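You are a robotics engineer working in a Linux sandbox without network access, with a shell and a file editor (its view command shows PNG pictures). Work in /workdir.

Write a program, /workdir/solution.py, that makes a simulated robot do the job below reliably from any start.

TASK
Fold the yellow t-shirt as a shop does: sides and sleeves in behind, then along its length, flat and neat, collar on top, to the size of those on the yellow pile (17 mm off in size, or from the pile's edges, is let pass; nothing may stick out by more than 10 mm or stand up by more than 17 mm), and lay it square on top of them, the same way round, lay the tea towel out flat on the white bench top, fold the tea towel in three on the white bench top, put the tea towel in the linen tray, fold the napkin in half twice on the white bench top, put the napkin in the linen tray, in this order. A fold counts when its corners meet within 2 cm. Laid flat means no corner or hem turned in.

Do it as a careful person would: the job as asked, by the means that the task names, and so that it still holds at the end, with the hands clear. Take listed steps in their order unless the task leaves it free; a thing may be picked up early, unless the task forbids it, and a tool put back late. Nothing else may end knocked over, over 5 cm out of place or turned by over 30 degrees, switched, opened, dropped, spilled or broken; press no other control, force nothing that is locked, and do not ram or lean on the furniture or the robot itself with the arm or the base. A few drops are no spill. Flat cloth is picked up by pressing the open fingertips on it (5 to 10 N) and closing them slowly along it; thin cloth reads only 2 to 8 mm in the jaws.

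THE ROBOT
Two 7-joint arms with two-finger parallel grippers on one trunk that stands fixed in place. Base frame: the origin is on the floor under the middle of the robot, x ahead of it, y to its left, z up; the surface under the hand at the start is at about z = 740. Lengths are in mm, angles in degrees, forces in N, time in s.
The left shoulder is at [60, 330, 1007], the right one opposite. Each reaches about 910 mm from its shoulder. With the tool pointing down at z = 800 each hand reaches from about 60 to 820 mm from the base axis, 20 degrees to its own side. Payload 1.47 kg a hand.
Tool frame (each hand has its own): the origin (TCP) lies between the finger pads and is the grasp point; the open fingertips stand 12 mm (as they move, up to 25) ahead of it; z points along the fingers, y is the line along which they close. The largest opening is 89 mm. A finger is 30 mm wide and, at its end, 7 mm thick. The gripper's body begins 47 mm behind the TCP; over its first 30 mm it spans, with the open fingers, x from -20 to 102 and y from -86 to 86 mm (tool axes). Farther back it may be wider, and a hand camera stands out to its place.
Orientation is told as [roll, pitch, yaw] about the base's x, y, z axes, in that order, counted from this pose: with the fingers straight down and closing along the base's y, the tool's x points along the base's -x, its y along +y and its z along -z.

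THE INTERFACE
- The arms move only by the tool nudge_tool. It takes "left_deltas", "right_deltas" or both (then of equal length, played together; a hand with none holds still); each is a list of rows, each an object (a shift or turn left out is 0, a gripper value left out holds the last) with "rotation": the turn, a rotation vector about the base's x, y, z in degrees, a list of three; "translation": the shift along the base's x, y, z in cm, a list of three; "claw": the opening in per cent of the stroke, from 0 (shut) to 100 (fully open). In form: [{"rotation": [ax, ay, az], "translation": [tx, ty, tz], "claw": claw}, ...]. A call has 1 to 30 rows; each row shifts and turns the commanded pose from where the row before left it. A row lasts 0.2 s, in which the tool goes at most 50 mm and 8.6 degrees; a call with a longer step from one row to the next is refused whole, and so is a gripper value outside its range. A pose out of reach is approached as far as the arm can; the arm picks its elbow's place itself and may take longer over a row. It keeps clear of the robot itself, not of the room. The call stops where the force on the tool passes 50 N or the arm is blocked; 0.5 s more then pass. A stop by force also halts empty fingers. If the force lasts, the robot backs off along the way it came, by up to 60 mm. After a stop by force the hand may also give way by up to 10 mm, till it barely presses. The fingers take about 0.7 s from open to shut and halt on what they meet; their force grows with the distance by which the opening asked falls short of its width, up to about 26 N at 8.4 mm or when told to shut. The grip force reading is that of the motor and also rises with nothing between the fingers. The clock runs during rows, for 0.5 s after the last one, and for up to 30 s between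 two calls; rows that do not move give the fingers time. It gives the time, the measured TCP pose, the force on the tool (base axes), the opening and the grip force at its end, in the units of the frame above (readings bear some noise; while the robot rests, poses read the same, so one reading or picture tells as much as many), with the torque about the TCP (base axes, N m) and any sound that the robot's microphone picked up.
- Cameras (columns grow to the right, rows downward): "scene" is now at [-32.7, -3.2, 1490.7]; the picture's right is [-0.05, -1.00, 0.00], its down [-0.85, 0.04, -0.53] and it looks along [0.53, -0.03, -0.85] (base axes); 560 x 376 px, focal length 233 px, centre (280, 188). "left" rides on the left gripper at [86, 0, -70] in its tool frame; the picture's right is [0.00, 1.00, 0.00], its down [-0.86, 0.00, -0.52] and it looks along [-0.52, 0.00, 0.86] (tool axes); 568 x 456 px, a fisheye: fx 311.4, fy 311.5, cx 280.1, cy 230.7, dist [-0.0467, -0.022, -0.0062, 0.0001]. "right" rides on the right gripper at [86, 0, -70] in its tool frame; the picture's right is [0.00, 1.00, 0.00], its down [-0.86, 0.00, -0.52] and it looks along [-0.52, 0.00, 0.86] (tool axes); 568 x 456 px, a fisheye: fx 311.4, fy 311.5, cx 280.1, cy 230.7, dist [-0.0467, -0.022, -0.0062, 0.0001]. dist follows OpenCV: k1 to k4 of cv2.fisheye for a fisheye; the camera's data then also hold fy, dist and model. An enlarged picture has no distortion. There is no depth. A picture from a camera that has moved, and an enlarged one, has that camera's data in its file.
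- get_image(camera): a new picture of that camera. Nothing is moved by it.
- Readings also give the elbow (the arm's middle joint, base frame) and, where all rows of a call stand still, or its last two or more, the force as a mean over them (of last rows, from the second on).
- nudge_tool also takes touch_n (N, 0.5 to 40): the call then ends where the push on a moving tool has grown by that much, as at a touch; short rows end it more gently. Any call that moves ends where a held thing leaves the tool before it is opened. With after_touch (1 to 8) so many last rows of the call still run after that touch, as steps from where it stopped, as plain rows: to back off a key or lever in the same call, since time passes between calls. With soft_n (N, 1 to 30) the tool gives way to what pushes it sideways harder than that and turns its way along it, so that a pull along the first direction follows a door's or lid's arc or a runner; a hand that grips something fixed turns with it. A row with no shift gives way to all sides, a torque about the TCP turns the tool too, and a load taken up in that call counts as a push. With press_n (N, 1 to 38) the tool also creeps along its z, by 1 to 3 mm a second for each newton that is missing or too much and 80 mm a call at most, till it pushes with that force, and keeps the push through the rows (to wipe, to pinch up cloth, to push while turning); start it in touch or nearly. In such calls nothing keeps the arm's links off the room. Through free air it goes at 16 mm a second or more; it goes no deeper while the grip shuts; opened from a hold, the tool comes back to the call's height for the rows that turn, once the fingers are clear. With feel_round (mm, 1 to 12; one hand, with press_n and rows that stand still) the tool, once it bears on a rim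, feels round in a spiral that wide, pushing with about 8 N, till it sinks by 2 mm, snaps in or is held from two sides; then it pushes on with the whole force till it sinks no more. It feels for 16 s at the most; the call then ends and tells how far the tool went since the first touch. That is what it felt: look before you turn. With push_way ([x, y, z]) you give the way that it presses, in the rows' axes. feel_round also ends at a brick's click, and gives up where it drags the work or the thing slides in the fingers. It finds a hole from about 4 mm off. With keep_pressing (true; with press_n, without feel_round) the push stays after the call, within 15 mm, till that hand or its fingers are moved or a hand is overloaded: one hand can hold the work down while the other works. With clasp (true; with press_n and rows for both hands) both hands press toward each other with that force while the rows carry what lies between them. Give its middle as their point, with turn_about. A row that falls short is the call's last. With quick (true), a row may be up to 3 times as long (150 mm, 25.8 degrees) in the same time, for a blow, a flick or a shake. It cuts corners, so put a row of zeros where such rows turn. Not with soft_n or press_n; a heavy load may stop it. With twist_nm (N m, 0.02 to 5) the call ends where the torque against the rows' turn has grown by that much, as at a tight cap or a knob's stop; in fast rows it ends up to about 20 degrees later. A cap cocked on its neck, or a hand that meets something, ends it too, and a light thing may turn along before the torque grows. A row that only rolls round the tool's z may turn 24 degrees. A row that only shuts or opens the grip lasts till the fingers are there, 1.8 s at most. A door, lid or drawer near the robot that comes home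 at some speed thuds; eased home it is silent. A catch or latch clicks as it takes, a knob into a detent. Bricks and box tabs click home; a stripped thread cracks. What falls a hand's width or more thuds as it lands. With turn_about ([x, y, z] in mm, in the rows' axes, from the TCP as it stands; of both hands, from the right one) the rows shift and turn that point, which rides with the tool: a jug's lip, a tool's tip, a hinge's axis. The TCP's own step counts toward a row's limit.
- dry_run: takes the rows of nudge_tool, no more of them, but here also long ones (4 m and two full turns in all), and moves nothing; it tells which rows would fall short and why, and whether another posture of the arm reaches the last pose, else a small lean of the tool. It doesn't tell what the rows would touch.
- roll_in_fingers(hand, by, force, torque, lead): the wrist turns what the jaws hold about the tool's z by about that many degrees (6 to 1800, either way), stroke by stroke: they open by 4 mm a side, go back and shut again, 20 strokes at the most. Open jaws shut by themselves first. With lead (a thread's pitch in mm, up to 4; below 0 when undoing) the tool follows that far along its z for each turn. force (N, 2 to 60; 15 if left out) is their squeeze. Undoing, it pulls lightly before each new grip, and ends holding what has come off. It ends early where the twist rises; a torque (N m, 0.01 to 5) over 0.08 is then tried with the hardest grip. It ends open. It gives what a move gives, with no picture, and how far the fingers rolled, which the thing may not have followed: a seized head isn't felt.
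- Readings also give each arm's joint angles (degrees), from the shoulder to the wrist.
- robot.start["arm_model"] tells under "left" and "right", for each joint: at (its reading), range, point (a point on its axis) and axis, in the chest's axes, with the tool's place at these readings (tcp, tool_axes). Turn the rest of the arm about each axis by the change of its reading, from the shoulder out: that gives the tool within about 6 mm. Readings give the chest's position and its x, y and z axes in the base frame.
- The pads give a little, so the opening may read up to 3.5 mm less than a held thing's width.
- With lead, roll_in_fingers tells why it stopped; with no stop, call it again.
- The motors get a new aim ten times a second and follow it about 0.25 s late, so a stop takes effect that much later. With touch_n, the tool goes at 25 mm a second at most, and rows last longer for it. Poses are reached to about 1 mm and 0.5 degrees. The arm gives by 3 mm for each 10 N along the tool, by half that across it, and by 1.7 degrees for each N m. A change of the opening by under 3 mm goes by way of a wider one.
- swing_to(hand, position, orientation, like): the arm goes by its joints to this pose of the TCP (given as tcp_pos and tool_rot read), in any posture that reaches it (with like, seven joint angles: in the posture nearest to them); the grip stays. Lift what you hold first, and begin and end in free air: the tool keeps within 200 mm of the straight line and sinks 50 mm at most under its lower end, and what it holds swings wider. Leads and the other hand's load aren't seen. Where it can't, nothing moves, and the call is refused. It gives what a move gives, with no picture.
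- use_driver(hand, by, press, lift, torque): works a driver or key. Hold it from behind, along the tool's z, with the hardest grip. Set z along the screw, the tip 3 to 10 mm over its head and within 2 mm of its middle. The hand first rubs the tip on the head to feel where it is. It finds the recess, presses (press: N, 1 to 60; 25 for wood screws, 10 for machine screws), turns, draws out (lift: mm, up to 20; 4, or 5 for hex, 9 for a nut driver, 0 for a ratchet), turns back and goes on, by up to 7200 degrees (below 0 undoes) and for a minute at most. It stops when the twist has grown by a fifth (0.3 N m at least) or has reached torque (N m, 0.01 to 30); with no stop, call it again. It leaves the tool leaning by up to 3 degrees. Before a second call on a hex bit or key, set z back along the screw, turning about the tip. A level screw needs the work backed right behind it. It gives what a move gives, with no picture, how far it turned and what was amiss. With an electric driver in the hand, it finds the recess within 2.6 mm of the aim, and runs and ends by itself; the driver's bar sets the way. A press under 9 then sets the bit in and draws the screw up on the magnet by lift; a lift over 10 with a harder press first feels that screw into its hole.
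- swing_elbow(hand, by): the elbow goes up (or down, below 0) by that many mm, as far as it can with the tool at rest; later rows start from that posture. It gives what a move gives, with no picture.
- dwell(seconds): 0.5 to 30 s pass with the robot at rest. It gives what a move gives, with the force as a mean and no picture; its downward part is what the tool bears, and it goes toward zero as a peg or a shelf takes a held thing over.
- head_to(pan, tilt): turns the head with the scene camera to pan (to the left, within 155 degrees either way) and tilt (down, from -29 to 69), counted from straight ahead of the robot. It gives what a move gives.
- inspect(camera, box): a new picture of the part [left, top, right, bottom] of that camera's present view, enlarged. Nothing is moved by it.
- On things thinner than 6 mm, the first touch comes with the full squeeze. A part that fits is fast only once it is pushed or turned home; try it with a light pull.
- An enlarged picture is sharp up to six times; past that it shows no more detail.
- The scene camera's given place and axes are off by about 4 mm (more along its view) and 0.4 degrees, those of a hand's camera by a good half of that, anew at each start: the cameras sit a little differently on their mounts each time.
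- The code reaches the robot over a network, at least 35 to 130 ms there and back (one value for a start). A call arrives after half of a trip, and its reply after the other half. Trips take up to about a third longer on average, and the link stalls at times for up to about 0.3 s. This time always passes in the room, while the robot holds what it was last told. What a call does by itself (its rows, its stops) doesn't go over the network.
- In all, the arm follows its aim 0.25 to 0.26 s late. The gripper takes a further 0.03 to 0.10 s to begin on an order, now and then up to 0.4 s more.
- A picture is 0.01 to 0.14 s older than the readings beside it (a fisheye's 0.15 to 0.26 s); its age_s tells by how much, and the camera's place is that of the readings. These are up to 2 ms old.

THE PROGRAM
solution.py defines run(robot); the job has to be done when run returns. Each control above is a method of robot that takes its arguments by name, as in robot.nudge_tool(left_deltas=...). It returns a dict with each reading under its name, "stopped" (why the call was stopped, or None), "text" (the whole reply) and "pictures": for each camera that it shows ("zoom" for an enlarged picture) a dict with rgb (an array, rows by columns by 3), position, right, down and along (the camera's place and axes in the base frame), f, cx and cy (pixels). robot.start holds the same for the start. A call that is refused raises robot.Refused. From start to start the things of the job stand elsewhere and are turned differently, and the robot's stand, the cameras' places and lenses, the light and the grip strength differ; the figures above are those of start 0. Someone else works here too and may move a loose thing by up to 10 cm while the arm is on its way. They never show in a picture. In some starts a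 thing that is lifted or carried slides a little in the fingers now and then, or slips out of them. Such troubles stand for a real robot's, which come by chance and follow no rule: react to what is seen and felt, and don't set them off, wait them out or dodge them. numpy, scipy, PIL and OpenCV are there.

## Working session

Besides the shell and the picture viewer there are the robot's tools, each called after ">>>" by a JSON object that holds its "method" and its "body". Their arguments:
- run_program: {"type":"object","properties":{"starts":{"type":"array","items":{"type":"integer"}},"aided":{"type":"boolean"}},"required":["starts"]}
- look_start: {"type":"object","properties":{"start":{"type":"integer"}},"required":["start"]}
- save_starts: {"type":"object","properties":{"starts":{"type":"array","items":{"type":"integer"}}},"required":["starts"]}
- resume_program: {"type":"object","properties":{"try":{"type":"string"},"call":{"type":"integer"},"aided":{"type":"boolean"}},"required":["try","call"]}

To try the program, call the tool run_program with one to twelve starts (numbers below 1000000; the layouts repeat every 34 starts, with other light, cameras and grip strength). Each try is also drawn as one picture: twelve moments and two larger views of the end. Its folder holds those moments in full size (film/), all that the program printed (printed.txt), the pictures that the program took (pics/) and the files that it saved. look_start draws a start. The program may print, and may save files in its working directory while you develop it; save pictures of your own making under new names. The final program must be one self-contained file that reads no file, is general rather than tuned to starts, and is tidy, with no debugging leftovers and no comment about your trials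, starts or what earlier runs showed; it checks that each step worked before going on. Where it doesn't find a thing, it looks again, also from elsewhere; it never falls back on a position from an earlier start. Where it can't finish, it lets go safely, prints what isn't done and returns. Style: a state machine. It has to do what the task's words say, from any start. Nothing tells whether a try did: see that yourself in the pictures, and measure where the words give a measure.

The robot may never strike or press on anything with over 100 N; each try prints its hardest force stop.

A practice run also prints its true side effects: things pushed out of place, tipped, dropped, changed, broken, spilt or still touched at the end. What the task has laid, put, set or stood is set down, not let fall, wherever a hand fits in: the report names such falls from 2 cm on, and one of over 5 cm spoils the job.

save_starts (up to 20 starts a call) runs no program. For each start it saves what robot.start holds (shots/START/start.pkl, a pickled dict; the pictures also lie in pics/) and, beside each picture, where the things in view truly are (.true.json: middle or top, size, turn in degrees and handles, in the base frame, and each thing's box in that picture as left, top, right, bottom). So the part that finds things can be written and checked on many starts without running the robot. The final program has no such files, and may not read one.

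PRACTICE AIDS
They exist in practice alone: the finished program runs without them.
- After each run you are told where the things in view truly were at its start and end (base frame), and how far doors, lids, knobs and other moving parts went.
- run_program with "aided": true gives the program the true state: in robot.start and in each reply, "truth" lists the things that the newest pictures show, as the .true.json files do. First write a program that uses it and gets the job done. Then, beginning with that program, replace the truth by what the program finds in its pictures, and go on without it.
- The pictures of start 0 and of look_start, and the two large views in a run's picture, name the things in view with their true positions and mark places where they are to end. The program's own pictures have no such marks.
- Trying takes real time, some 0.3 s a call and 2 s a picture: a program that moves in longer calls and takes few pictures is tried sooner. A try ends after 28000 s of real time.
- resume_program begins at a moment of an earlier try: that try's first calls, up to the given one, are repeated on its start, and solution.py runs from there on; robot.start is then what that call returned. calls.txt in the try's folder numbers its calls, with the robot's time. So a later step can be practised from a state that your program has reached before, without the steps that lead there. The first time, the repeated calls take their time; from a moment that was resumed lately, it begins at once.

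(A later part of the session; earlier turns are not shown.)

```bash
cd /workdir && ls && ls src dev && wc -l src/*.py solution.py && cat src/a_core.py
```

```text
__pycache__
dev
keep
pics
runs
shots
solution.py
src
start0
view
dev:
e1.py
e10.py
e11.py
e12.py
e13.py
e14.py
e15.py
e2.py
e3.py
e4.py
e5.py
e6.py
e7.py
e8.py
e9.py
hook.py
k.py
kin.py
lay.py
lib0.py
lib1.py
lib2.py
lib3.py
log.sh
mk.sh
mont.py
s1.py
s2.py
t1.py
t2.py
t3.py
truth34.pkl
v.py
vw.py

src:
a_core.py
b_vision.py
c_cloth.py
d_shirt.py
  186 src/a_core.py
  255 src/b_vision.py
   98 src/c_cloth.py
  146 src/d_shirt.py
  744 solution.py
 1429 total
"""Fold the t-shirt onto its pile, then fold the tea towel and the napkin into the linen tray.

Lengths are in mm and angles in degrees, in the base frame; heights count from the bench top.
A cloth is folded by pinching up a ridge along the fold line, lifting it and laying it over.
"""
import math

import cv2
import numpy as np
from scipy.optimize import least_squares
from scipy.spatial.transform import Rotation

HANDS = ("left", "right")
SIDE = {"left": 1, "right": -1}
SHOULDER = {hand: np.array([60.0, 330.0 * SIDE[hand], 1007.0]) for hand in HANDS}
WRIST_REACH = 628.0
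STROKE = 89.0
BENCH_Z = 740.0
HELD = 0.6                                  # the jaws read more than this with cloth in them
STILL = {"translation": [0, 0, 0]}


class Failed(Exception):
    """A step did not work; the text tells what is amiss."""


class Halted(Exception):
    """The robot takes no more orders."""


# ---------------------------------------------------------------- geometry

def unit(degrees):
    return np.array([math.cos(math.radians(degrees)), math.sin(math.radians(degrees))])


def bearing(vector):
    return math.degrees(math.atan2(vector[1], vector[0]))


def length(vector):
    return float(np.linalg.norm(vector))


def nearest(angle, to=0.0, period=360.0):
    """The angle, shifted by whole periods to lie nearest to another."""
    return to + (angle - to + period / 2) % period - period / 2


def orient(heading, tilt=0.0, roll=0.0):
    """Tool axes. The heading is the camera's side; the fingers close square to it.

    A tilt points the fingers toward the heading, a roll to its left.
    """
    return Rotation.from_euler("yxz", [-tilt, roll, heading], degrees=True).as_matrix() @ np.diag([1.0, -1.0, -1.0])


def tip_ahead(opening):
    return float(np.interp(opening, [0, 20, 35, 53, 70, 89], [25, 24.8, 23.8, 21.5, 17.8, 12]))


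def wrist_distance(hand, position, axes):
    flange = position - axes[:, 2] * 247
    aside = SHOULDER[hand] - flange
    aside -= axes[:, 2] * (aside @ axes[:, 2])
    return length(flange + aside / length(aside) * 76 - SHOULDER[hand])


def within_reach(hand, xy, axes, place):
    """The pose place(axes), with the fingers leaning away from the shoulder as far as the reach needs."""
    hinge = np.r_[unit(bearing(np.asarray(xy) - SHOULDER[hand][:2]) - 90), 0]
    for lean in range(0, 72, 2):
        leaning = Rotation.from_rotvec(hinge * lean, degrees=True).as_matrix() @ axes
        position = place(leaning)
        if wrist_distance(hand, position, leaning) <= WRIST_REACH:
            break
    return position, leaning


def pose(hand, xy, height, heading, tilt=0.0, roll=0.0, opening=3.0):
    """The pose with the fingertips over xy and their lowest corner at that height."""
    def place(axes):
        corner = 15 * abs(axes[2, 0]) + (opening / 2 + 7) * abs(axes[2, 1])
        return np.array([xy[0], xy[1], BENCH_Z + height + corner]) - axes[:, 2] * tip_ahead(opening)
    return within_reach(hand, xy, orient(heading, tilt, roll), place)


def viewpoint(hand, xy, height, heading, distance):
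    """The pose from which the hand's camera sees a point clear of the fingers."""
    sight = np.array([-math.sin(math.radians(18)), 0, math.cos(math.radians(18))])
    def place(axes):
        return np.array([xy[0], xy[1], BENCH_Z + height]) - axes @ (sight * distance + [86, 0, -70])
    return within_reach(hand, xy, orient(heading, 18), place)


def roll_pitch_yaw(axes):
    return Rotation.from_matrix(axes @ orient(180)).as_euler("xyz", degrees=True)


# ---------------------------------------------------------------- arms

class Arms:
    """Moves the two arms and keeps their latest readings."""

    def __init__(self, robot):
        self.robot = robot
        self.readings = dict(robot.start)

    def call(self, name, **arguments):
        reply = getattr(self.robot, name)(**arguments)
        self.readings.update(reply)
        if "cannot go on" in (reply.get("stopped") or ""):
            raise Halted(reply["stopped"])
        return reply

    def position(self, hand):
        return np.array(self.readings[hand + "_tcp_pos"], float)

    def axes(self, hand):
        return Rotation.from_euler("xyz", self.readings[hand + "_tool_rot"], degrees=True).as_matrix() @ orient(180)

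    def opening(self, hand):
        return self.readings[hand + "_gripper_width"]

    def tip(self, hand):
        return self.position(hand) + self.axes(hand)[:, 2] * tip_ahead(self.opening(hand))

    def play(self, rows, **options):
        """Plays each hand's rows; returns why they were stopped, or None."""
        for first in range(0, len(next(iter(rows.values()))), 30):
            part = {hand + "_deltas": own[first:first + 30] for hand, own in rows.items()}
            stopped = self.call("nudge_tool", **part, **options)["stopped"]
            if stopped:
                return stopped
        return None

    def move(self, steps, speed=200, turn=40, rest=0, **options):
        """Goes through steps, each {hand: (position, axes[, opening])}; None keeps a value."""
        now = {hand: (self.position(hand), self.axes(hand)) for hand in steps[0]}
        rows = {hand: [] for hand in now}
        for step in steps:
            legs, count = {}, 1
            for hand, goal in step.items():
                position, axes, opening = (tuple(goal) + (None, None))[:3]
                position = now[hand][0] if position is None else np.asarray(position, float)
                axes = now[hand][1] if axes is None else axes
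                shift = position - now[hand][0]
                spin = Rotation.from_matrix(axes @ now[hand][1].T).as_rotvec(degrees=True)
                count = max(count, math.ceil(length(shift) / speed / 0.2), math.ceil(length(spin) / turn / 0.2))
                legs[hand], now[hand] = (shift, spin, opening), (position, axes)
            for hand, (shift, spin, opening) in legs.items():
                row = {"translation": (shift / count / 10).tolist(), "rotation": (spin / count).tolist()}
                if opening is not None:
                    row["claw"] = claw(opening)
                rows[hand] += [row] * count
        return self.play({hand: own + [STILL] * rest for hand, own in rows.items()}, **options)

    def shift(self, hands, *offsets, **options):
        """Goes through offsets from the present positions; their y counts outward on each side."""
        return self.move([{hand: (self.position(hand) + np.multiply(offset, [1, SIDE[hand], 1]),) for hand in hands}
                          for offset in offsets], **options)

    def open(self, hands, opening):
        self.move([{hand: (None, None, opening) for hand in hands}], rest=1)

    def swing(self, hand, goal):
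        """Goes through free air to a pose, with the elbow up."""
        position, axes = goal[:2]
        angles = roll_pitch_yaw(axes)
        wrist = bearing(position - axes[:, 2] * 150 - SHOULDER[hand])
        like = [-SIDE[hand] * wrist, 20, 0, 100, 0, 60, (SIDE[hand] * (angles[2] - wrist)) % 360 - 180]
        self.call("swing_to", hand=hand, position=np.asarray(position, float).tolist(), orientation=angles.tolist(),
                  like=[float(angle) for angle in like])

    def stow(self, hands=HANDS):
        """Takes the hands out of the scene camera's way."""
        for hand in hands:
            goal = np.array([470.0, 500.0 * SIDE[hand], 1030.0])
            if length(self.position(hand) - goal) > 10:
                self.swing(hand, (goal, orient(0)))


def claw(opening):
    return float(np.clip(opening / STROKE * 100, 0, 100))
```

```bash
cd /workdir && cat src/b_vision.py src/c_cloth.py
```

```text
# ---------------------------------------------------------------- pictures

# Hue range (degrees) and least saturation in the plane of log(red/green) and log(green/blue).
COLOURS = {
    "yellow": (62, 100, 0.25),
    "wood": (33, 62, 0.2),
    "pink": (-50, 15, 0.11),
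    "blue": (-165, -105, 0.15),
    "red": (-5, 35, 0.5),
    "purple": (-110, -45, 0.25),
}


class Picture:
    """A camera picture that knows where its pixels lie in the room."""

    def __init__(self, data, error=np.zeros(6)):
        self.data = data
        self.rgb = np.asarray(data["rgb"])
        self.position = np.asarray(data["position"], float) + error[:3]
        self.axes = Rotation.from_rotvec(error[3:], degrees=True).as_matrix() @ np.column_stack(
            [data["right"], data["down"], data["along"]])
        self.focal = np.array([data["f"], data.get("fy", data["f"])])
        self.centre = np.array([data["cx"], data["cy"]]) - 0.5
        self.angles = np.linspace(0, 1.15, 200)
        self.radii = np.tan(self.angles)
        if data.get("model") == "fisheye":
            self.radii = self.angles * np.polyval([*data["dist"][::-1], 1], self.angles ** 2)

    def pixels(self, xy, height=0.0):
        xy = np.asarray(xy, float)
        sight = (np.concatenate([xy, np.full_like(xy[..., :1], BENCH_Z + height)], -1) - self.position) @ self.axes
        aside = np.linalg.norm(sight[..., :2], axis=-1, keepdims=True) + 1e-9
        radius = np.interp(np.arctan2(aside, sight[..., 2:]), self.angles, self.radii)
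        return self.centre + self.focal * sight[..., :2] / aside * radius

    def places(self, pixels, height=0.0):
        """Where the rays through pixels meet the level plane at that height."""
        flat = (np.asarray(pixels, float) - self.centre) / self.focal
        radius = np.linalg.norm(flat, axis=-1, keepdims=True) + 1e-9
        angle = np.interp(radius, self.radii, self.angles)
        rays = np.concatenate([flat / radius * np.sin(angle), np.cos(angle)], -1) @ self.axes.T
        return self.position[:2] + rays[..., :2] * (BENCH_Z + height - self.position[2]) / np.minimum(rays[..., 2:], -0.05)

    def mask(self, colour):
        level = np.log(cv2.GaussianBlur(self.rgb.astype(np.float32), (0, 0), 0.8) + 8)
        tint = level[..., :2] - level[..., 1:]
        white = (np.abs(tint).max(2) < 0.3) & (self.rgb.max(2) < 250) & (self.rgb.min(2) > 70)
        if white.any():
            tint -= np.median(tint[white], axis=0)
        low, high, saturation = COLOURS[colour]
        hue = np.degrees(np.arctan2(tint[..., 1], tint[..., 0]))
        found = (hue > low) & (hue < high) & (np.linalg.norm(tint, axis=2) > saturation) & (self.rgb.max(2) > 30)
        found = cv2.medianBlur(found.astype(np.uint8), 3)
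        return cv2.morphologyEx(found, cv2.MORPH_CLOSE, np.ones((5, 5), np.uint8)) if self.focal[0] > 400 else found

    def outlines(self, colour, height=0.0, least=5000.0):
        """The outlines of that colour over the bench, the largest first."""
        contours, _ = cv2.findContours(self.mask(colour), cv2.RETR_EXTERNAL, cv2.CHAIN_APPROX_NONE)
        shapes = [Outline(self.places(contour[:, 0], height)) for contour in contours if len(contour) > 20]
        shapes = [shape for shape in shapes if shape.area > least and 150 < shape.middle[0] < 1100 and abs(shape.middle[1]) < 850]
        return sorted(shapes, key=lambda shape: -shape.area)


class Outline:
    """A closed outline on a level plane."""

    def __init__(self, points):
        self.points = np.asarray(points, np.float32)
        moments = cv2.moments(self.points)
        self.area = moments["m00"]
        self.middle = np.array([moments["m10"], moments["m01"]]) / max(self.area, 1e-6)

    def outside(self, points):
        """How far the points lie outside it."""
        return -np.array([cv2.pointPolygonTest(self.points, (float(x), float(y)), True) for x, y in points])

    def extreme(self, direction):
        """Its farthest point that way."""
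        return self.points[np.argmax(self.points @ unit(direction))].astype(float)

    def box(self, near=0.0):
        """The least rectangle round it, described along its axis that is nearest to a direction."""
        direction = nearest(cv2.minAreaRect(self.points)[2], near, 90)
        return self.extent(direction)

    def extent(self, direction):
        axes = np.column_stack([unit(direction), unit(direction + 90)])
        local = self.points @ axes
        return Box(axes @ (local.min(0) + local.max(0)) / 2, direction, *np.ptp(local, axis=0))

    def edge(self, box, margin=20.0):
        """The box turned and shifted so that its near end lies along the outline's straight edge there."""
        for _ in range(3):
            local = box.local(self.points)
            own = local[(np.abs(local[:, 0] + box.long / 2) < margin) & (np.abs(local[:, 1]) < 0.4 * box.wide)]
            if len(own) < 10:
                break
            dx, dy, x, y = cv2.fitLine(own[:, ::-1].astype(np.float32), cv2.DIST_HUBER, 1.5, 0.01, 0.01).ravel()
            end, direction = box.at(y - x * dy / dx), box.direction - math.degrees(math.atan(dy / dx))
            box = Box(end + unit(direction) * box.long / 2, direction, box.long, box.wide)
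        return box

    def span(self, box, start, stop):
        """The mean offsets of its right and left edge from the box's axis, over a stretch along it."""
        local = box.local(self.points)
        local = local[(local[:, 0] > start) & (local[:, 0] < stop)]
        middle = (local[:, 1].min() + local[:, 1].max()) / 2
        return float(np.median(local[local[:, 1] < middle, 1])), float(np.median(local[local[:, 1] > middle, 1]))

    def sides(self, box, margin=25.0):
        """The rectangle of straight lines fitted to the sides that lie near those of a box."""
        for _ in range(3):
            local, slopes, weights, offsets = box.local(self.points), [], [], []
            for axis, sign in ((0, -1), (0, 1), (1, -1), (1, 1)):
                half = np.array([box.long, box.wide]) / 2
                own = local[(np.abs(local[:, axis] - sign * half[axis]) < margin) & (np.abs(local[:, 1 - axis]) < 0.8 * half[1 - axis])]
                if len(own) < 10:
                    return box
                dx, dy, x, y = cv2.fitLine(own[:, [1 - axis, axis]].astype(np.float32), cv2.DIST_HUBER, 1.5, 0.01, 0.01).ravel()
                slopes.append(math.degrees(math.atan(dy / dx)) * (1 if axis else -1))
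                weights.append(half[1 - axis] ** 2)
                offsets.append(y - x * dy / dx)
            box = Box(box.at(sum(offsets[:2]) / 2, sum(offsets[2:]) / 2), box.direction + np.average(slopes, weights=weights),
                      offsets[1] - offsets[0], offsets[3] - offsets[2])
        return box


class Box:
    """A rectangle: long along its direction, wide across it."""

    def __init__(self, middle, direction, long, wide):
        self.middle, self.direction, self.long, self.wide = np.asarray(middle, float), float(direction), float(long), float(wide)

    def at(self, along, left=0.0):
        return self.middle + unit(self.direction) * along + unit(self.direction + 90) * left

    def local(self, points):
        return (np.asarray(points) - self.middle) @ np.column_stack([unit(self.direction), unit(self.direction + 90)])

    def corners(self):
        """Near left, near right, far right, far left."""
        return np.array([self.at(along * self.long / 2, left * self.wide / 2) for along, left in ((-1, 1), (-1, -1), (1, -1), (1, 1))])

    def turned(self, quarters):
        size = (self.wide, self.long) if quarters % 2 else (self.long, self.wide)
        return Box(self.middle, nearest(self.direction + 90 * quarters), *size)


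def scene_error(pairs):
    """The scene camera's shift and turn that make its outlines agree with those of the hand cameras.

    Each pair is (scene picture, its outline, the hand cameras' outlines of the same flat thing).
    """
    samples = [(picture, picture.pixels(outline.points[::max(1, len(outline.points) // 80)]), others)
               for picture, outline, others in pairs]
    steps = np.diag([0.5, 0.5, 0.5, 0.03, 0.03, 0.03])

    def misfit(error, limit):
        gaps = [np.mean([other.outside(Picture(picture.data, error).places(pixels)) for other in others], axis=0)
                for picture, pixels, others in samples]
        return np.r_[np.tanh(np.concatenate(gaps) / limit) * limit / 4, error / [4, 4, 6, 0.4, 0.4, 0.4]]

    def slopes(error, limit):
        here = misfit(error, limit)
        return np.column_stack([(misfit(error + step, limit) - here) / step.sum() for step in steps])

    error = np.zeros(6)
    for limit in (18, 3):
        error = least_squares(misfit, error + 0.01, slopes, x_scale=steps.sum(0) * 3, max_nfev=8, args=(limit,)).x
    return error


class Eyes:
    """Takes pictures and finds things in them."""

    def __init__(self, arms):
        self.arms = arms
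        self.error = np.zeros(6)
        self.last = None

    def take(self, camera="scene"):
        data = self.arms.call("get_image", camera=camera)["pictures"][camera]
        self.last = Picture(data, self.error) if camera == "scene" else Picture(data)
        return self.last

    def enlarge(self, picture, points, height, camera="scene"):
        """A new picture of the part of a view that holds these points."""
        pixels = picture.pixels(points, height)
        size = picture.rgb.shape[1::-1]
        low, high = np.clip(pixels.min(0), 0, np.subtract(size, 20)), np.clip(pixels.max(0), 20, size)
        data = self.arms.call("inspect", camera=camera, box=[int(edge) for edge in (*low, *high)])["pictures"]["zoom"]
        self.last = Picture(data, self.error) if camera == "scene" else Picture(data)
        return self.last

    def from_above(self, hand, xy, height, distance, heading=None):
        heading = bearing(xy - SHOULDER[hand][:2]) if heading is None else heading
        self.arms.swing(hand, viewpoint(hand, xy, height, heading, distance))
        if self.arms.opening(hand) < 80:
            self.arms.open([hand], STROKE)
        return self.take(hand)

    def find(self, name, colour, height=0.0, near=None):
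        """The outline of the largest thing of that colour, or of the one nearest to a place."""
        self.arms.stow()
        scene = self.take()
        rough = choose(scene.outlines(colour, height), near)
        if rough is not None:
            frame = rough.extent(0)
            frame = Box(frame.middle, 0, frame.long + 50, frame.wide + 50)
            fine = choose(self.enlarge(scene, frame.corners(), height).outlines(colour, height), rough.middle)
            if fine is not None:
                return fine
        for hand, xy in (("left", (480, 0)), ("left", (600, 450)), ("right", (550, -400))):
            rough = choose(self.from_above(hand, np.array(xy), height, 450).outlines(colour, height), near)
            if rough is not None:
                rough = choose(self.from_above(hand, rough.middle, height, 450).outlines(colour, height), rough.middle)
            self.arms.stow()
            if rough is not None:
                return rough
        raise Failed(f"the {name} is not in sight")

    def calibrate(self):
        """Corrects the scene camera by what the hand cameras see of the flat shirt and napkin."""
        pairs = []
        for name, colour, hand, headings, distance in (("t-shirt", "yellow", "left", (70, -110), 480),
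                                                       ("napkin", "pink", "right", (90, -90), 400)):
            outline = self.find(name, colour)
            picture = self.last
            others = [choose(self.from_above(hand, outline.middle, 0, distance, heading).outlines(colour), outline.middle)
                      for heading in headings]
            others = [other for other in others if other is not None and length(other.middle - outline.middle) < 40]
            if others and picture.position[2] > 1400:
                pairs.append((picture, outline, others))
        if pairs:
            self.error = scene_error(pairs)

    def front_edge(self):
        """The x at which the bench top begins."""
        self.arms.stow()
        scene = self.take()
        xs = np.arange(430.0, 100.0, -2)
        pixels = scene.pixels(np.stack(np.meshgrid(xs, np.linspace(-90, 90, 13)), -1)).astype(np.float32)
        red = np.median(cv2.remap(scene.rgb[..., 0], pixels[..., 0], pixels[..., 1], cv2.INTER_LINEAR), axis=0)
        return float(xs[np.argmax(red < 0.6 * np.median(red[:50]))] + 5)


def choose(outlines, near=None):
    """The first outline, or the one nearest to a place."""
    if near is not None:
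        outlines = sorted((outline for outline in outlines if length(outline.middle - near) < 250),
                          key=lambda outline: length(outline.middle - near))
    return outlines[0] if outlines else None


# ---------------------------------------------------------------- handling cloth

PINCH_FORCE = 6.5


def pinch(arms, grips, opening, thickness=1.0, clear=3.0, tries=3):
    """Pinches up cloth with each hand of grips = {hand: (xy, heading, tilt)}; tells whether all hold some."""
    def above(height):
        return {hand: (*pose(hand, xy, height, heading, tilt, 0, opening), opening) for hand, (xy, heading, tilt) in grips.items()}

    for hand, goal in above(70).items():
        arms.swing(hand, goal)
    for attempt in range(tries):
        arms.move([above(35 if attempt else 70)], rest=2)
        arms.move([above(thickness + clear)], speed=130, rest=2)
        widths = np.linspace(opening, 5 + 0.6 * thickness, max(1, round((opening - 4) / 9)) + 1)[1:]
        creep = {"translation": [0, 0, -0.01]}
        rows = [STILL] * (6 + int(clear // 3)) + [dict(creep, claw=claw(width)) for width in widths] + [creep]
        arms.play({hand: rows for hand in grips}, press_n=PINCH_FORCE)
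        arms.play({hand: [STILL, {"claw": 0}, STILL] for hand in grips}, press_n=2.5)
        grips = {hand: grip for hand, grip in grips.items() if arms.opening(hand) < HELD}
        if not grips:
            return True
        arms.move([{hand: (arms.position(hand) + [0, 0, 6], None, 22) for hand in grips}], rest=1)
    return False


def rub(arms, hand, route, twist, height, force=2.0, speed=50):
    """Slides a cloth along a route of places and twists it, with the open fingertips pressed on it."""
    far = max(route, key=lambda xy: length(xy - SHOULDER[hand][:2]))
    axes = pose(hand, far, height + 30, bearing(route[0] - SHOULDER[hand][:2]), opening=STROKE)[1]

    def at(xy, z, share):
        turned = Rotation.from_euler("z", twist * (share - 0.5), degrees=True).as_matrix() @ axes
        return np.array([xy[0], xy[1], z]) - turned[:, 2] * tip_ahead(STROKE), turned, STROKE

    arms.swing(hand, at(route[0], BENCH_Z + height + 70, 0))
    arms.move([{hand: at(route[0], BENCH_Z + height + 12, 0)}], rest=2)
    arms.shift([hand], (0, 0, -height - 20), touch_n=force)
    z = arms.tip(hand)[2]
    shares = np.linspace(0, 1, len(route))
    arms.move([{hand: at(xy, z, share)[:2]} for xy, share in zip(route[1:], shares[1:])], speed=speed, turn=15,
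              press_n=force, push_way=[0, 0, -1])
    arms.shift([hand], (0, 0, 70), speed=150)


def withdraw(arms, hands=HANDS):
    arms.shift(hands, (0, 70, 60), speed=240)
    arms.stow(hands)


class Ridge:
    """A line of cloth, pinched up by one hand or two, that is to be laid over in some direction.

    Each hand has (its place to the left of the ridge's middle, its heading from that direction, its tilt).
    """

    def __init__(self, arms, **hands):
        self.arms, self.hands = arms, hands

    def poses(self, middle, direction, height, roll=0.0, opening=3.0):
        """A roll leans the hands forward, so that the fingers trail."""
        return {hand: pose(hand, middle + unit(direction + 90) * left, height, direction + heading, tilt,
                           roll * np.sign(heading), opening) for hand, (left, heading, tilt) in self.hands.items()}

    def pinch(self, middle, direction, opening, **options):
        return pinch(self.arms, {hand: (middle + unit(direction + 90) * left, direction + heading, tilt)
                                 for hand, (left, heading, tilt) in self.hands.items()}, opening, **options)

    def held(self):
        return all(self.arms.opening(hand) >= HELD for hand in self.hands)

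    def stretch(self, by):
        """Has the hands hold the ridge that much farther apart."""
        middle = np.mean([left for left, _, _ in self.hands.values()])
        self.hands = {hand: (left + np.sign(left - middle) * by / 2, *rest) for hand, (left, *rest) in self.hands.items()}

    def carry(self, steps, **options):
        """Goes through steps of (middle, direction, height[, roll])."""
        return self.arms.move([self.poses(*step) for step in steps], **options)

    def sweep(self, origin, direction, steps, **options):
        """Goes through steps of (distance from the origin, height[, roll])."""
        return self.carry([(origin + unit(direction) * ahead, direction, *rest) for ahead, *rest in steps], **options)

    def lay(self, end, direction, hang, height, roll, floor=0.0, drag=30.0):
        """Lays the hanging cloth out so that it trails behind the ridge, which comes to rest at the end."""
        start = -hang - drag
        self.sweep(end, direction, [(start - 10, floor + hang + 30, roll)], speed=150)
        self.sweep(end, direction, [(start + 15, floor + hang - 15, roll), (22 - hang, floor + hang - 22, roll),
                                    (-45, max(height, floor + 45), roll), (0, height, roll)], speed=130)

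    def release(self, end, direction, height, roll, opening=24.0, ahead=25.0):
        poses = self.poses(end, direction, height, roll, opening)
        self.arms.move([{hand: (*goal, opening) for hand, goal in poses.items()}], rest=2)
        self.sweep(end, direction, [(ahead, height + 20, roll, opening), (1.3 * ahead, height + 90, roll / 2, opening)], speed=180)
```

```bash
cd /workdir && cat src/d_shirt.py dev/hook.py dev/s2.py; cat dev/mk.sh
```

```text
# ---------------------------------------------------------------- the t-shirt

PILE_HEIGHT = 42.0
BENCH_DEPTH = 740.0
SIDE_FOLD = 90.0            # from the shirt's centre line to each side fold
HEM_SHARE = 0.478           # the share of the shirt's length that goes underneath
FOLD_GRIP = 68.0            # from the centre line to each hand on the cross fold
FOLD_OPENING = 60.0
GRIP_BEHIND = 95.0          # from the folded shirt's middle back to the fingertips on the fold
AXLE = 56.0                 # a towed shirt pivots this far beyond its middle
TOW_BEND = 50.0
TOW_HEIGHT = 75.0
TOW_LEAD = 6.0
FOLD_ROLL = 35.0
RUB_FORCE = 2.0
PRINT_BEHIND = 33.0         # from the folded shirt's middle back to its two outer flowers

# The ridge's way for each side, as (distance outward, height, roll): up and in, then down and out.
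TUCKS = {1: ([(-30, 60), (-140, 180)], [(10, 24, 30), (25, 10, 30)]),
         -1: ([(-25, 60), (-70, 130), (-145, 168)], [(-100, 140), (-45, 83, 15), (-8, 21, 30), (10, 10, 30)])}


def shirt_frame(outline):
    """The box round the unfolded length of the shirt, with its near end on the hem."""
    frame = outline.extent(0)
    right, left = outline.span(frame, 40 - frame.long / 2, 200 - frame.long / 2)
    frame = outline.edge(Box(frame.at(0, (right + left) / 2), 0, frame.long, left - right))
    right, left = outline.span(frame, 40 - frame.long / 2, 200 - frame.long / 2)
    long = outline.extent(frame.direction).long
    return Box(frame.at((long - frame.long) / 2, (right + left) / 2), frame.direction, long, left - right)


def tuck_side(arms, frame, side):
    """Folds the side and sleeve beyond the fold line in behind the shirt."""
    middle = frame.at(210 - frame.long / 2, side * SIDE_FOLD)
    outward = frame.direction + 90 * side
    near, far = ("right", "left") if middle[1] - 65 * side > 0 else ("left", "right")
    ridge = Ridge(arms, **{near: (175 * side, -90 * side, 0), far: (-175 * side, -90 * side, 0)})
    held = ridge.pinch(middle, outward, 32, thickness=4, clear=6)
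    if held:
        up, down = TUCKS[side]
        ridge.sweep(middle, outward, up, speed=150)
        ridge.sweep(middle, outward, down, speed=120)
        ahead, height, roll = down[-1]
        ridge.release(middle + unit(outward) * ahead, outward, height - 6, roll, opening=31)
    else:
        ridge.release(middle, outward, 4, 0, ahead=0)
    arms.stow((near, far) if side * SIDE[near] < 0 else (far, near))
    return held


def flowers(picture, near, height):
    """The middle of the shirt's two outer flowers and the direction of its collar, or None."""
    red, purple = (choose(picture.outlines(colour, height, 120), near) for colour in ("red", "purple"))
    if red is None or purple is None or not 35 < length(red.middle - purple.middle) < 85:
        return None
    return (red.middle + purple.middle) / 2, bearing(red.middle - purple.middle) - 90


def find_pile(eyes, shirt):
    """The box of the pile's top, directed toward the collar."""
    eyes.arms.stow()
    others = [outline for outline in eyes.take().outlines("yellow", PILE_HEIGHT - 15) if length(outline.middle - shirt) > 200]
    for xy in [outline.middle for outline in others] + [np.array([720.0, -330.0])]:
        for _ in range(2):
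            picture = eyes.from_above("right", xy, PILE_HEIGHT, 300)
            outline = choose(picture.outlines("yellow", PILE_HEIGHT - 10), xy)
            if outline is None:
                break
            if length(outline.middle - xy) < 25:
                red = choose(picture.outlines("red", PILE_HEIGHT, 120), outline.middle)
                box = outline.box(0 if red is None else bearing(red.middle - outline.middle) - 135)
                if 190 < box.long < 250 and 155 < box.wide < 210:
                    return box
            xy = outline.middle
    raise Failed("the pile is not in sight")


def tow_route(pile, wall):
    """Places of the right hand and directions of the shirt that draw it by its fold's corner onto the pile.

    The shirt follows the hand like a trailer. Routes are worked out backward from the pile to a start on
    the bench; the best keeps within both hands' reach and off the wall, and ends least short of the pile.
    """
    slant, tongue = bearing((GRIP_BEHIND, FOLD_GRIP)), math.hypot(GRIP_BEHIND, FOLD_GRIP) + AXLE
    last = pile.direction + TOW_LEAD + slant
    options = []
    for short in range(0, 130, 10):
        for approach in range(90, 140, 10):
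            axle, trail = pile.middle - [short, 0] + unit(last) * AXLE, last
            route, strain = [(axle - unit(trail) * tongue, trail - slant)], 0.0
            for step in range(26):
                turn = (90 - last) / 6 if step < 6 else min(5.0, approach - trail)
                axle = axle + unit(trail + turn / 2) * (TOW_BEND * math.radians(abs(turn)) if step < 6 else 25)
                trail += turn
                grip, direction = axle - unit(trail) * tongue, trail - slant
                route.append((grip, direction))
                strain = max(strain, axle[0] + 130 - wall, grip[0] + 70 - wall, length(grip - SHOULDER["right"][:2]) - 835)
                if step >= 6 and pile.local(grip)[1] > pile.wide / 2 + 15:
                    collar = grip + unit(direction) * 225
                    start = max(length(grip + unit(direction + 90) * 2 * FOLD_GRIP - SHOULDER["left"][:2]) - 810,
                                length(collar - SHOULDER["right"][:2]) - 850, collar[0] + 50 - wall)
                    options.append((5 * max(strain, start) + short + (approach - 90) / 2 + 2 * step, route[::-1]))
    return min(options, key=lambda option: option[0])[1]


def fold_onto_pile(arms, frame, pile, wall):
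    """Folds the narrowed shirt across, lays it beside the pile and draws it up onto it."""
    middle, toward_hem = frame.at((HEM_SHARE - 0.5) * frame.long), frame.direction + 180
    ridge = Ridge(arms, left=(-FOLD_GRIP, -90, 0), right=(FOLD_GRIP, 90, 0))
    if not ridge.pinch(middle, toward_hem, FOLD_OPENING, thickness=8, clear=14):
        ridge.release(middle, toward_hem, 8, 0, ahead=0)
        withdraw(arms)
        return False
    ridge.sweep(middle, toward_hem, [(-25, 60), (-90, 150), (-150, 240)], speed=150)
    route = tow_route(pile, wall)
    grip, direction = route[0]
    ridge.lay(grip + unit(direction + 90) * FOLD_GRIP, direction + 180, 205, TOW_HEIGHT, 15, drag=5)
    arms.open(["left"], 40)
    arms.shift(["left"], (*(unit(direction + 135) * 20), 110), speed=150)
    arms.stow(["left"])
    ridge = Ridge(arms, right=(0, 90, 0))
    steps = [(grip, direction + 180, TOW_HEIGHT, 15) for grip, direction in route[1:-6]]
    steps += [(grip, direction + 180, height, roll) for (grip, direction), height, roll in
              zip(route[-6:], np.linspace(TOW_HEIGHT, PILE_HEIGHT + 12, 6), np.linspace(15, FOLD_ROLL, 6))]
    ridge.carry(steps, speed=80, turn=20)
    ridge.release(*steps[-1][:2], PILE_HEIGHT + 2, FOLD_ROLL, opening=36, ahead=30)
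    return True


def shirt_on_pile(eyes, pile):
    """The box that the shirt takes up, told from its print."""
    picture = eyes.from_above("right", pile.middle, PILE_HEIGHT, 300)
    picture = eyes.enlarge(picture, Box(pile.middle, pile.direction, 290, 260).corners(), PILE_HEIGHT + 20, "right")
    seen = flowers(picture, pile.middle, PILE_HEIGHT + 22)
    if seen is None:
        raise Failed("the t-shirt does not lie face up on the pile")
    return Box(seen[0] + unit(seen[1]) * PRINT_BEHIND, nearest(seen[1], pile.direction), pile.long, pile.wide)


def square_up(arms, shirt, pile):
    shift, twist = pile.middle - shirt.middle, pile.direction - shirt.direction
    shift = shift * (1 + 4 / max(length(shift), 4))
    rub(arms, "right", [shirt.middle, shirt.middle + shift], twist + np.clip(twist, -5, 5), PILE_HEIGHT + 35, RUB_FORCE)


# ---- dev hooks
import time, pickle, builtins, traceback
np.set_printoptions(precision=1, suppress=True, linewidth=200)
_LOG=open('log.txt','w'); _T0=time.time(); _KEEP=[]; _A=[None]; TAG=['']
def log(*a): builtins.print(*[round(x,1) if isinstance(x,float) else x for x in a],file=_LOG,flush=True)
def stamp(): return f"[{_A[0].readings['clock']:.0f}/{time.time()-_T0:.0f}]"
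def truth(name): return [t for t in _A[0].readings.get('truth',[]) if t['name']==name]
def dump(): pickle.dump(_KEEP,open('keep.pkl','wb'))
STARTS= {0: [440, 466, 1000], 1: [425, 183, 1073], 2: [460, 446, 985], 3: [408, 220, 1031], 4: [410, 214, 1024], 5: [503, 418, 1041], 6: [404, 226, 1078], 7: [389, 346, 1063], 8: [387, 254, 1074], 9: [381, 420, 1063], 10: [426, 425, 1087], 11: [410, 215, 1065], 12: [477, 450, 1014], 13: [410, 214, 1041], 14: [391, 248, 1068], 15: [482, 370, 1012], 16: [428, 175, 1076], 17: [476, 407, 1068], 18: [425, 323, 1002], 19: [417, 200, 1075], 20: [431, 261, 1078], 21: [500, 414, 996], 22: [415, 205, 1053], 23: [419, 379, 1087], 24: [442, 371, 987], 25: [419, 197, 1023], 26: [426, 266, 1012], 27: [419, 196, 1075], 28: [452, 454, 1009], 29: [484, 420, 999], 30: [468, 234, 982], 31: [451, 404, 1087], 32: [456, 450, 1048], 33: [443, 230, 979]}
def layout(robot):
    p=np.array(robot.start['left_tcp_pos'])
    return min(STARTS,key=lambda s:np.linalg.norm(p-STARTS[s]))
_call=Arms.call
def _logged(self,name,**kw):
    _A[0]=self
    r=_call(self,name,**kw)
    st=r.get('stopped')
    if st and 'as much as was asked' not in st: log('  STOP',stamp(),TAG[0],name,st[:130])
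    if name in('get_image','inspect'):
        p=dict(r['pictures']['zoom' if name=='inspect' else kw['camera']]); p['rgb']=cv2.imencode('.png',np.ascontiguousarray(p['rgb']))[1]
        _KEEP.append((TAG[0]+':'+kw['camera'][0]+('z' if name=='inspect' else ''),p,r.get('truth')))
    if kw.get('press_n')==2.5: log('  pinch',stamp(),*[f"{h[0]}{self.opening(h)}" for h in HANDS if h+'_deltas' in kw])
    return r
Arms.call=_logged
def note(tag,obj): _KEEP.append((tag,None,obj))
def bx(b): return f"({b.middle[0]:.0f},{b.middle[1]:.0f}) {b.direction:.1f}deg {b.long:.0f}x{b.wide:.0f}"
Box.__repr__=bx
def guarded(f,*a):
    try: f(*a)
    except Exception as e: log('EXC',stamp(),repr(e)[:250],[l.strip()[-60:] for l in traceback.format_exc().split('\n') if 'line' in l][-5:-1])
def stereo(eyes,pile,tag):
    TAG[0]=tag; s=shirt_on_pile(eyes,pile); a=eyes.arms; t=truth('yellow t-shirt')
    log(' ',tag,stamp(),'print off',pile.local(s.middle),s.direction-pile.direction,*( ['true',pile.local(np.array(t[0]['corners'])[:,:2]).round().astype(int).tolist(),'top',t[0]['top_z']-782] if t else []))
    TAG[0]=tag+'b'; a.shift(['right'],(-25,-50,0)); p=eyes.take('right'); eyes.enlarge(p,Box(pile.middle,pile.direction,290,260).corners(),PILE_HEIGHT+20,'right')
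    return s
def shirt(arms):
    eyes=Eyes(arms); arms.stow(); arms.call('head_to',pan=0,tilt=58); TAG[0]='cal'; eyes.calibrate(); note('error',eyes.error); front=eyes.front_edge()
    TAG[0]='flat'; f=shirt_frame(eyes.find('t-shirt','yellow',2)); log('front',front,'flat',f,truth('yellow t-shirt')[0]['own_corners'][:2]); body=f.wide
    tuck_side(arms,f,1)
    TAG[0]='one'; g=shirt_frame(eyes.find('t-shirt','yellow',4)); log(' one',stamp(),g)
    tuck_side(arms,Box(g.at(0,(body-g.wide)/2),g.direction,g.long,body),-1)
    TAG[0]='two'; o=eyes.find('t-shirt','yellow',7); g=shirt_frame(o); log(' two',stamp(),g,o.box(),[np.round(o.span(g,s,s+80)) for s in(-200,-40,100)])
    TAG[0]='pile'; pile=find_pile(eyes,g.middle); note('pile',(pile.middle,pile.direction)); r=tow_route(pile,front+BENCH_DEPTH); log(' pile',pile,'start',r[0],'end',r[-1]); arms.stow()
    _stow=Arms.stow
    def peek(self,hands=HANDS):
        _stow(self,hands); TAG[0]='laid'; eyes.enlarge(eyes.take(),Box(r[0][0]+unit(r[0][1]+36)*115,0,360,380).corners(),10)
    Arms.stow=peek
    fold_onto_pile(arms,Box(g.middle,g.direction,g.long,g.wide),pile,front+BENCH_DEPTH); Arms.stow=_stow
    for k in range(3):
        s=stereo(eyes,pile,f'on{k}')
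        if k==2 or (length(s.middle-pile.middle)<4 and abs(s.direction-pile.direction)<2): break
        square_up(arms,s,pile)
    arms.stow(); TAG[0]='end'; eyes.enlarge(eyes.take(),Box(pile.middle,0,340,340).corners(),40); log('end',stamp())
def run(robot):
    L=layout(robot)
    V={0:{},1:dict(TOW_BEND=0,RUB_FORCE=3.5),2:dict(FOLD_OPENING=46),3:dict(TOW_BEND=100,FOLD_ROLL=45),4:dict(FOLD_GRIP=76,RUB_FORCE=3.5),5:dict(TOW_BEND=0,TOW_HEIGHT=100),
       6:dict(FOLD_OPENING=72,RUB_FORCE=1.2),7:dict(FOLD_GRIP=55,RUB_FORCE=5),9:dict(TOW_HEIGHT=60,FOLD_ROLL=20),11:dict(FOLD_OPENING=46,FOLD_GRIP=76,TOW_BEND=100),12:dict(FOLD_ROLL=45,RUB_FORCE=3.5),31:{}}[L]
    globals().update(V); log('L',L,V)
    guarded(shirt,Arms(robot)); dump()
#!/bin/bash
cd /workdir; cat "$@" > solution.py; python3 -m py_compile solution.py && echo built
```

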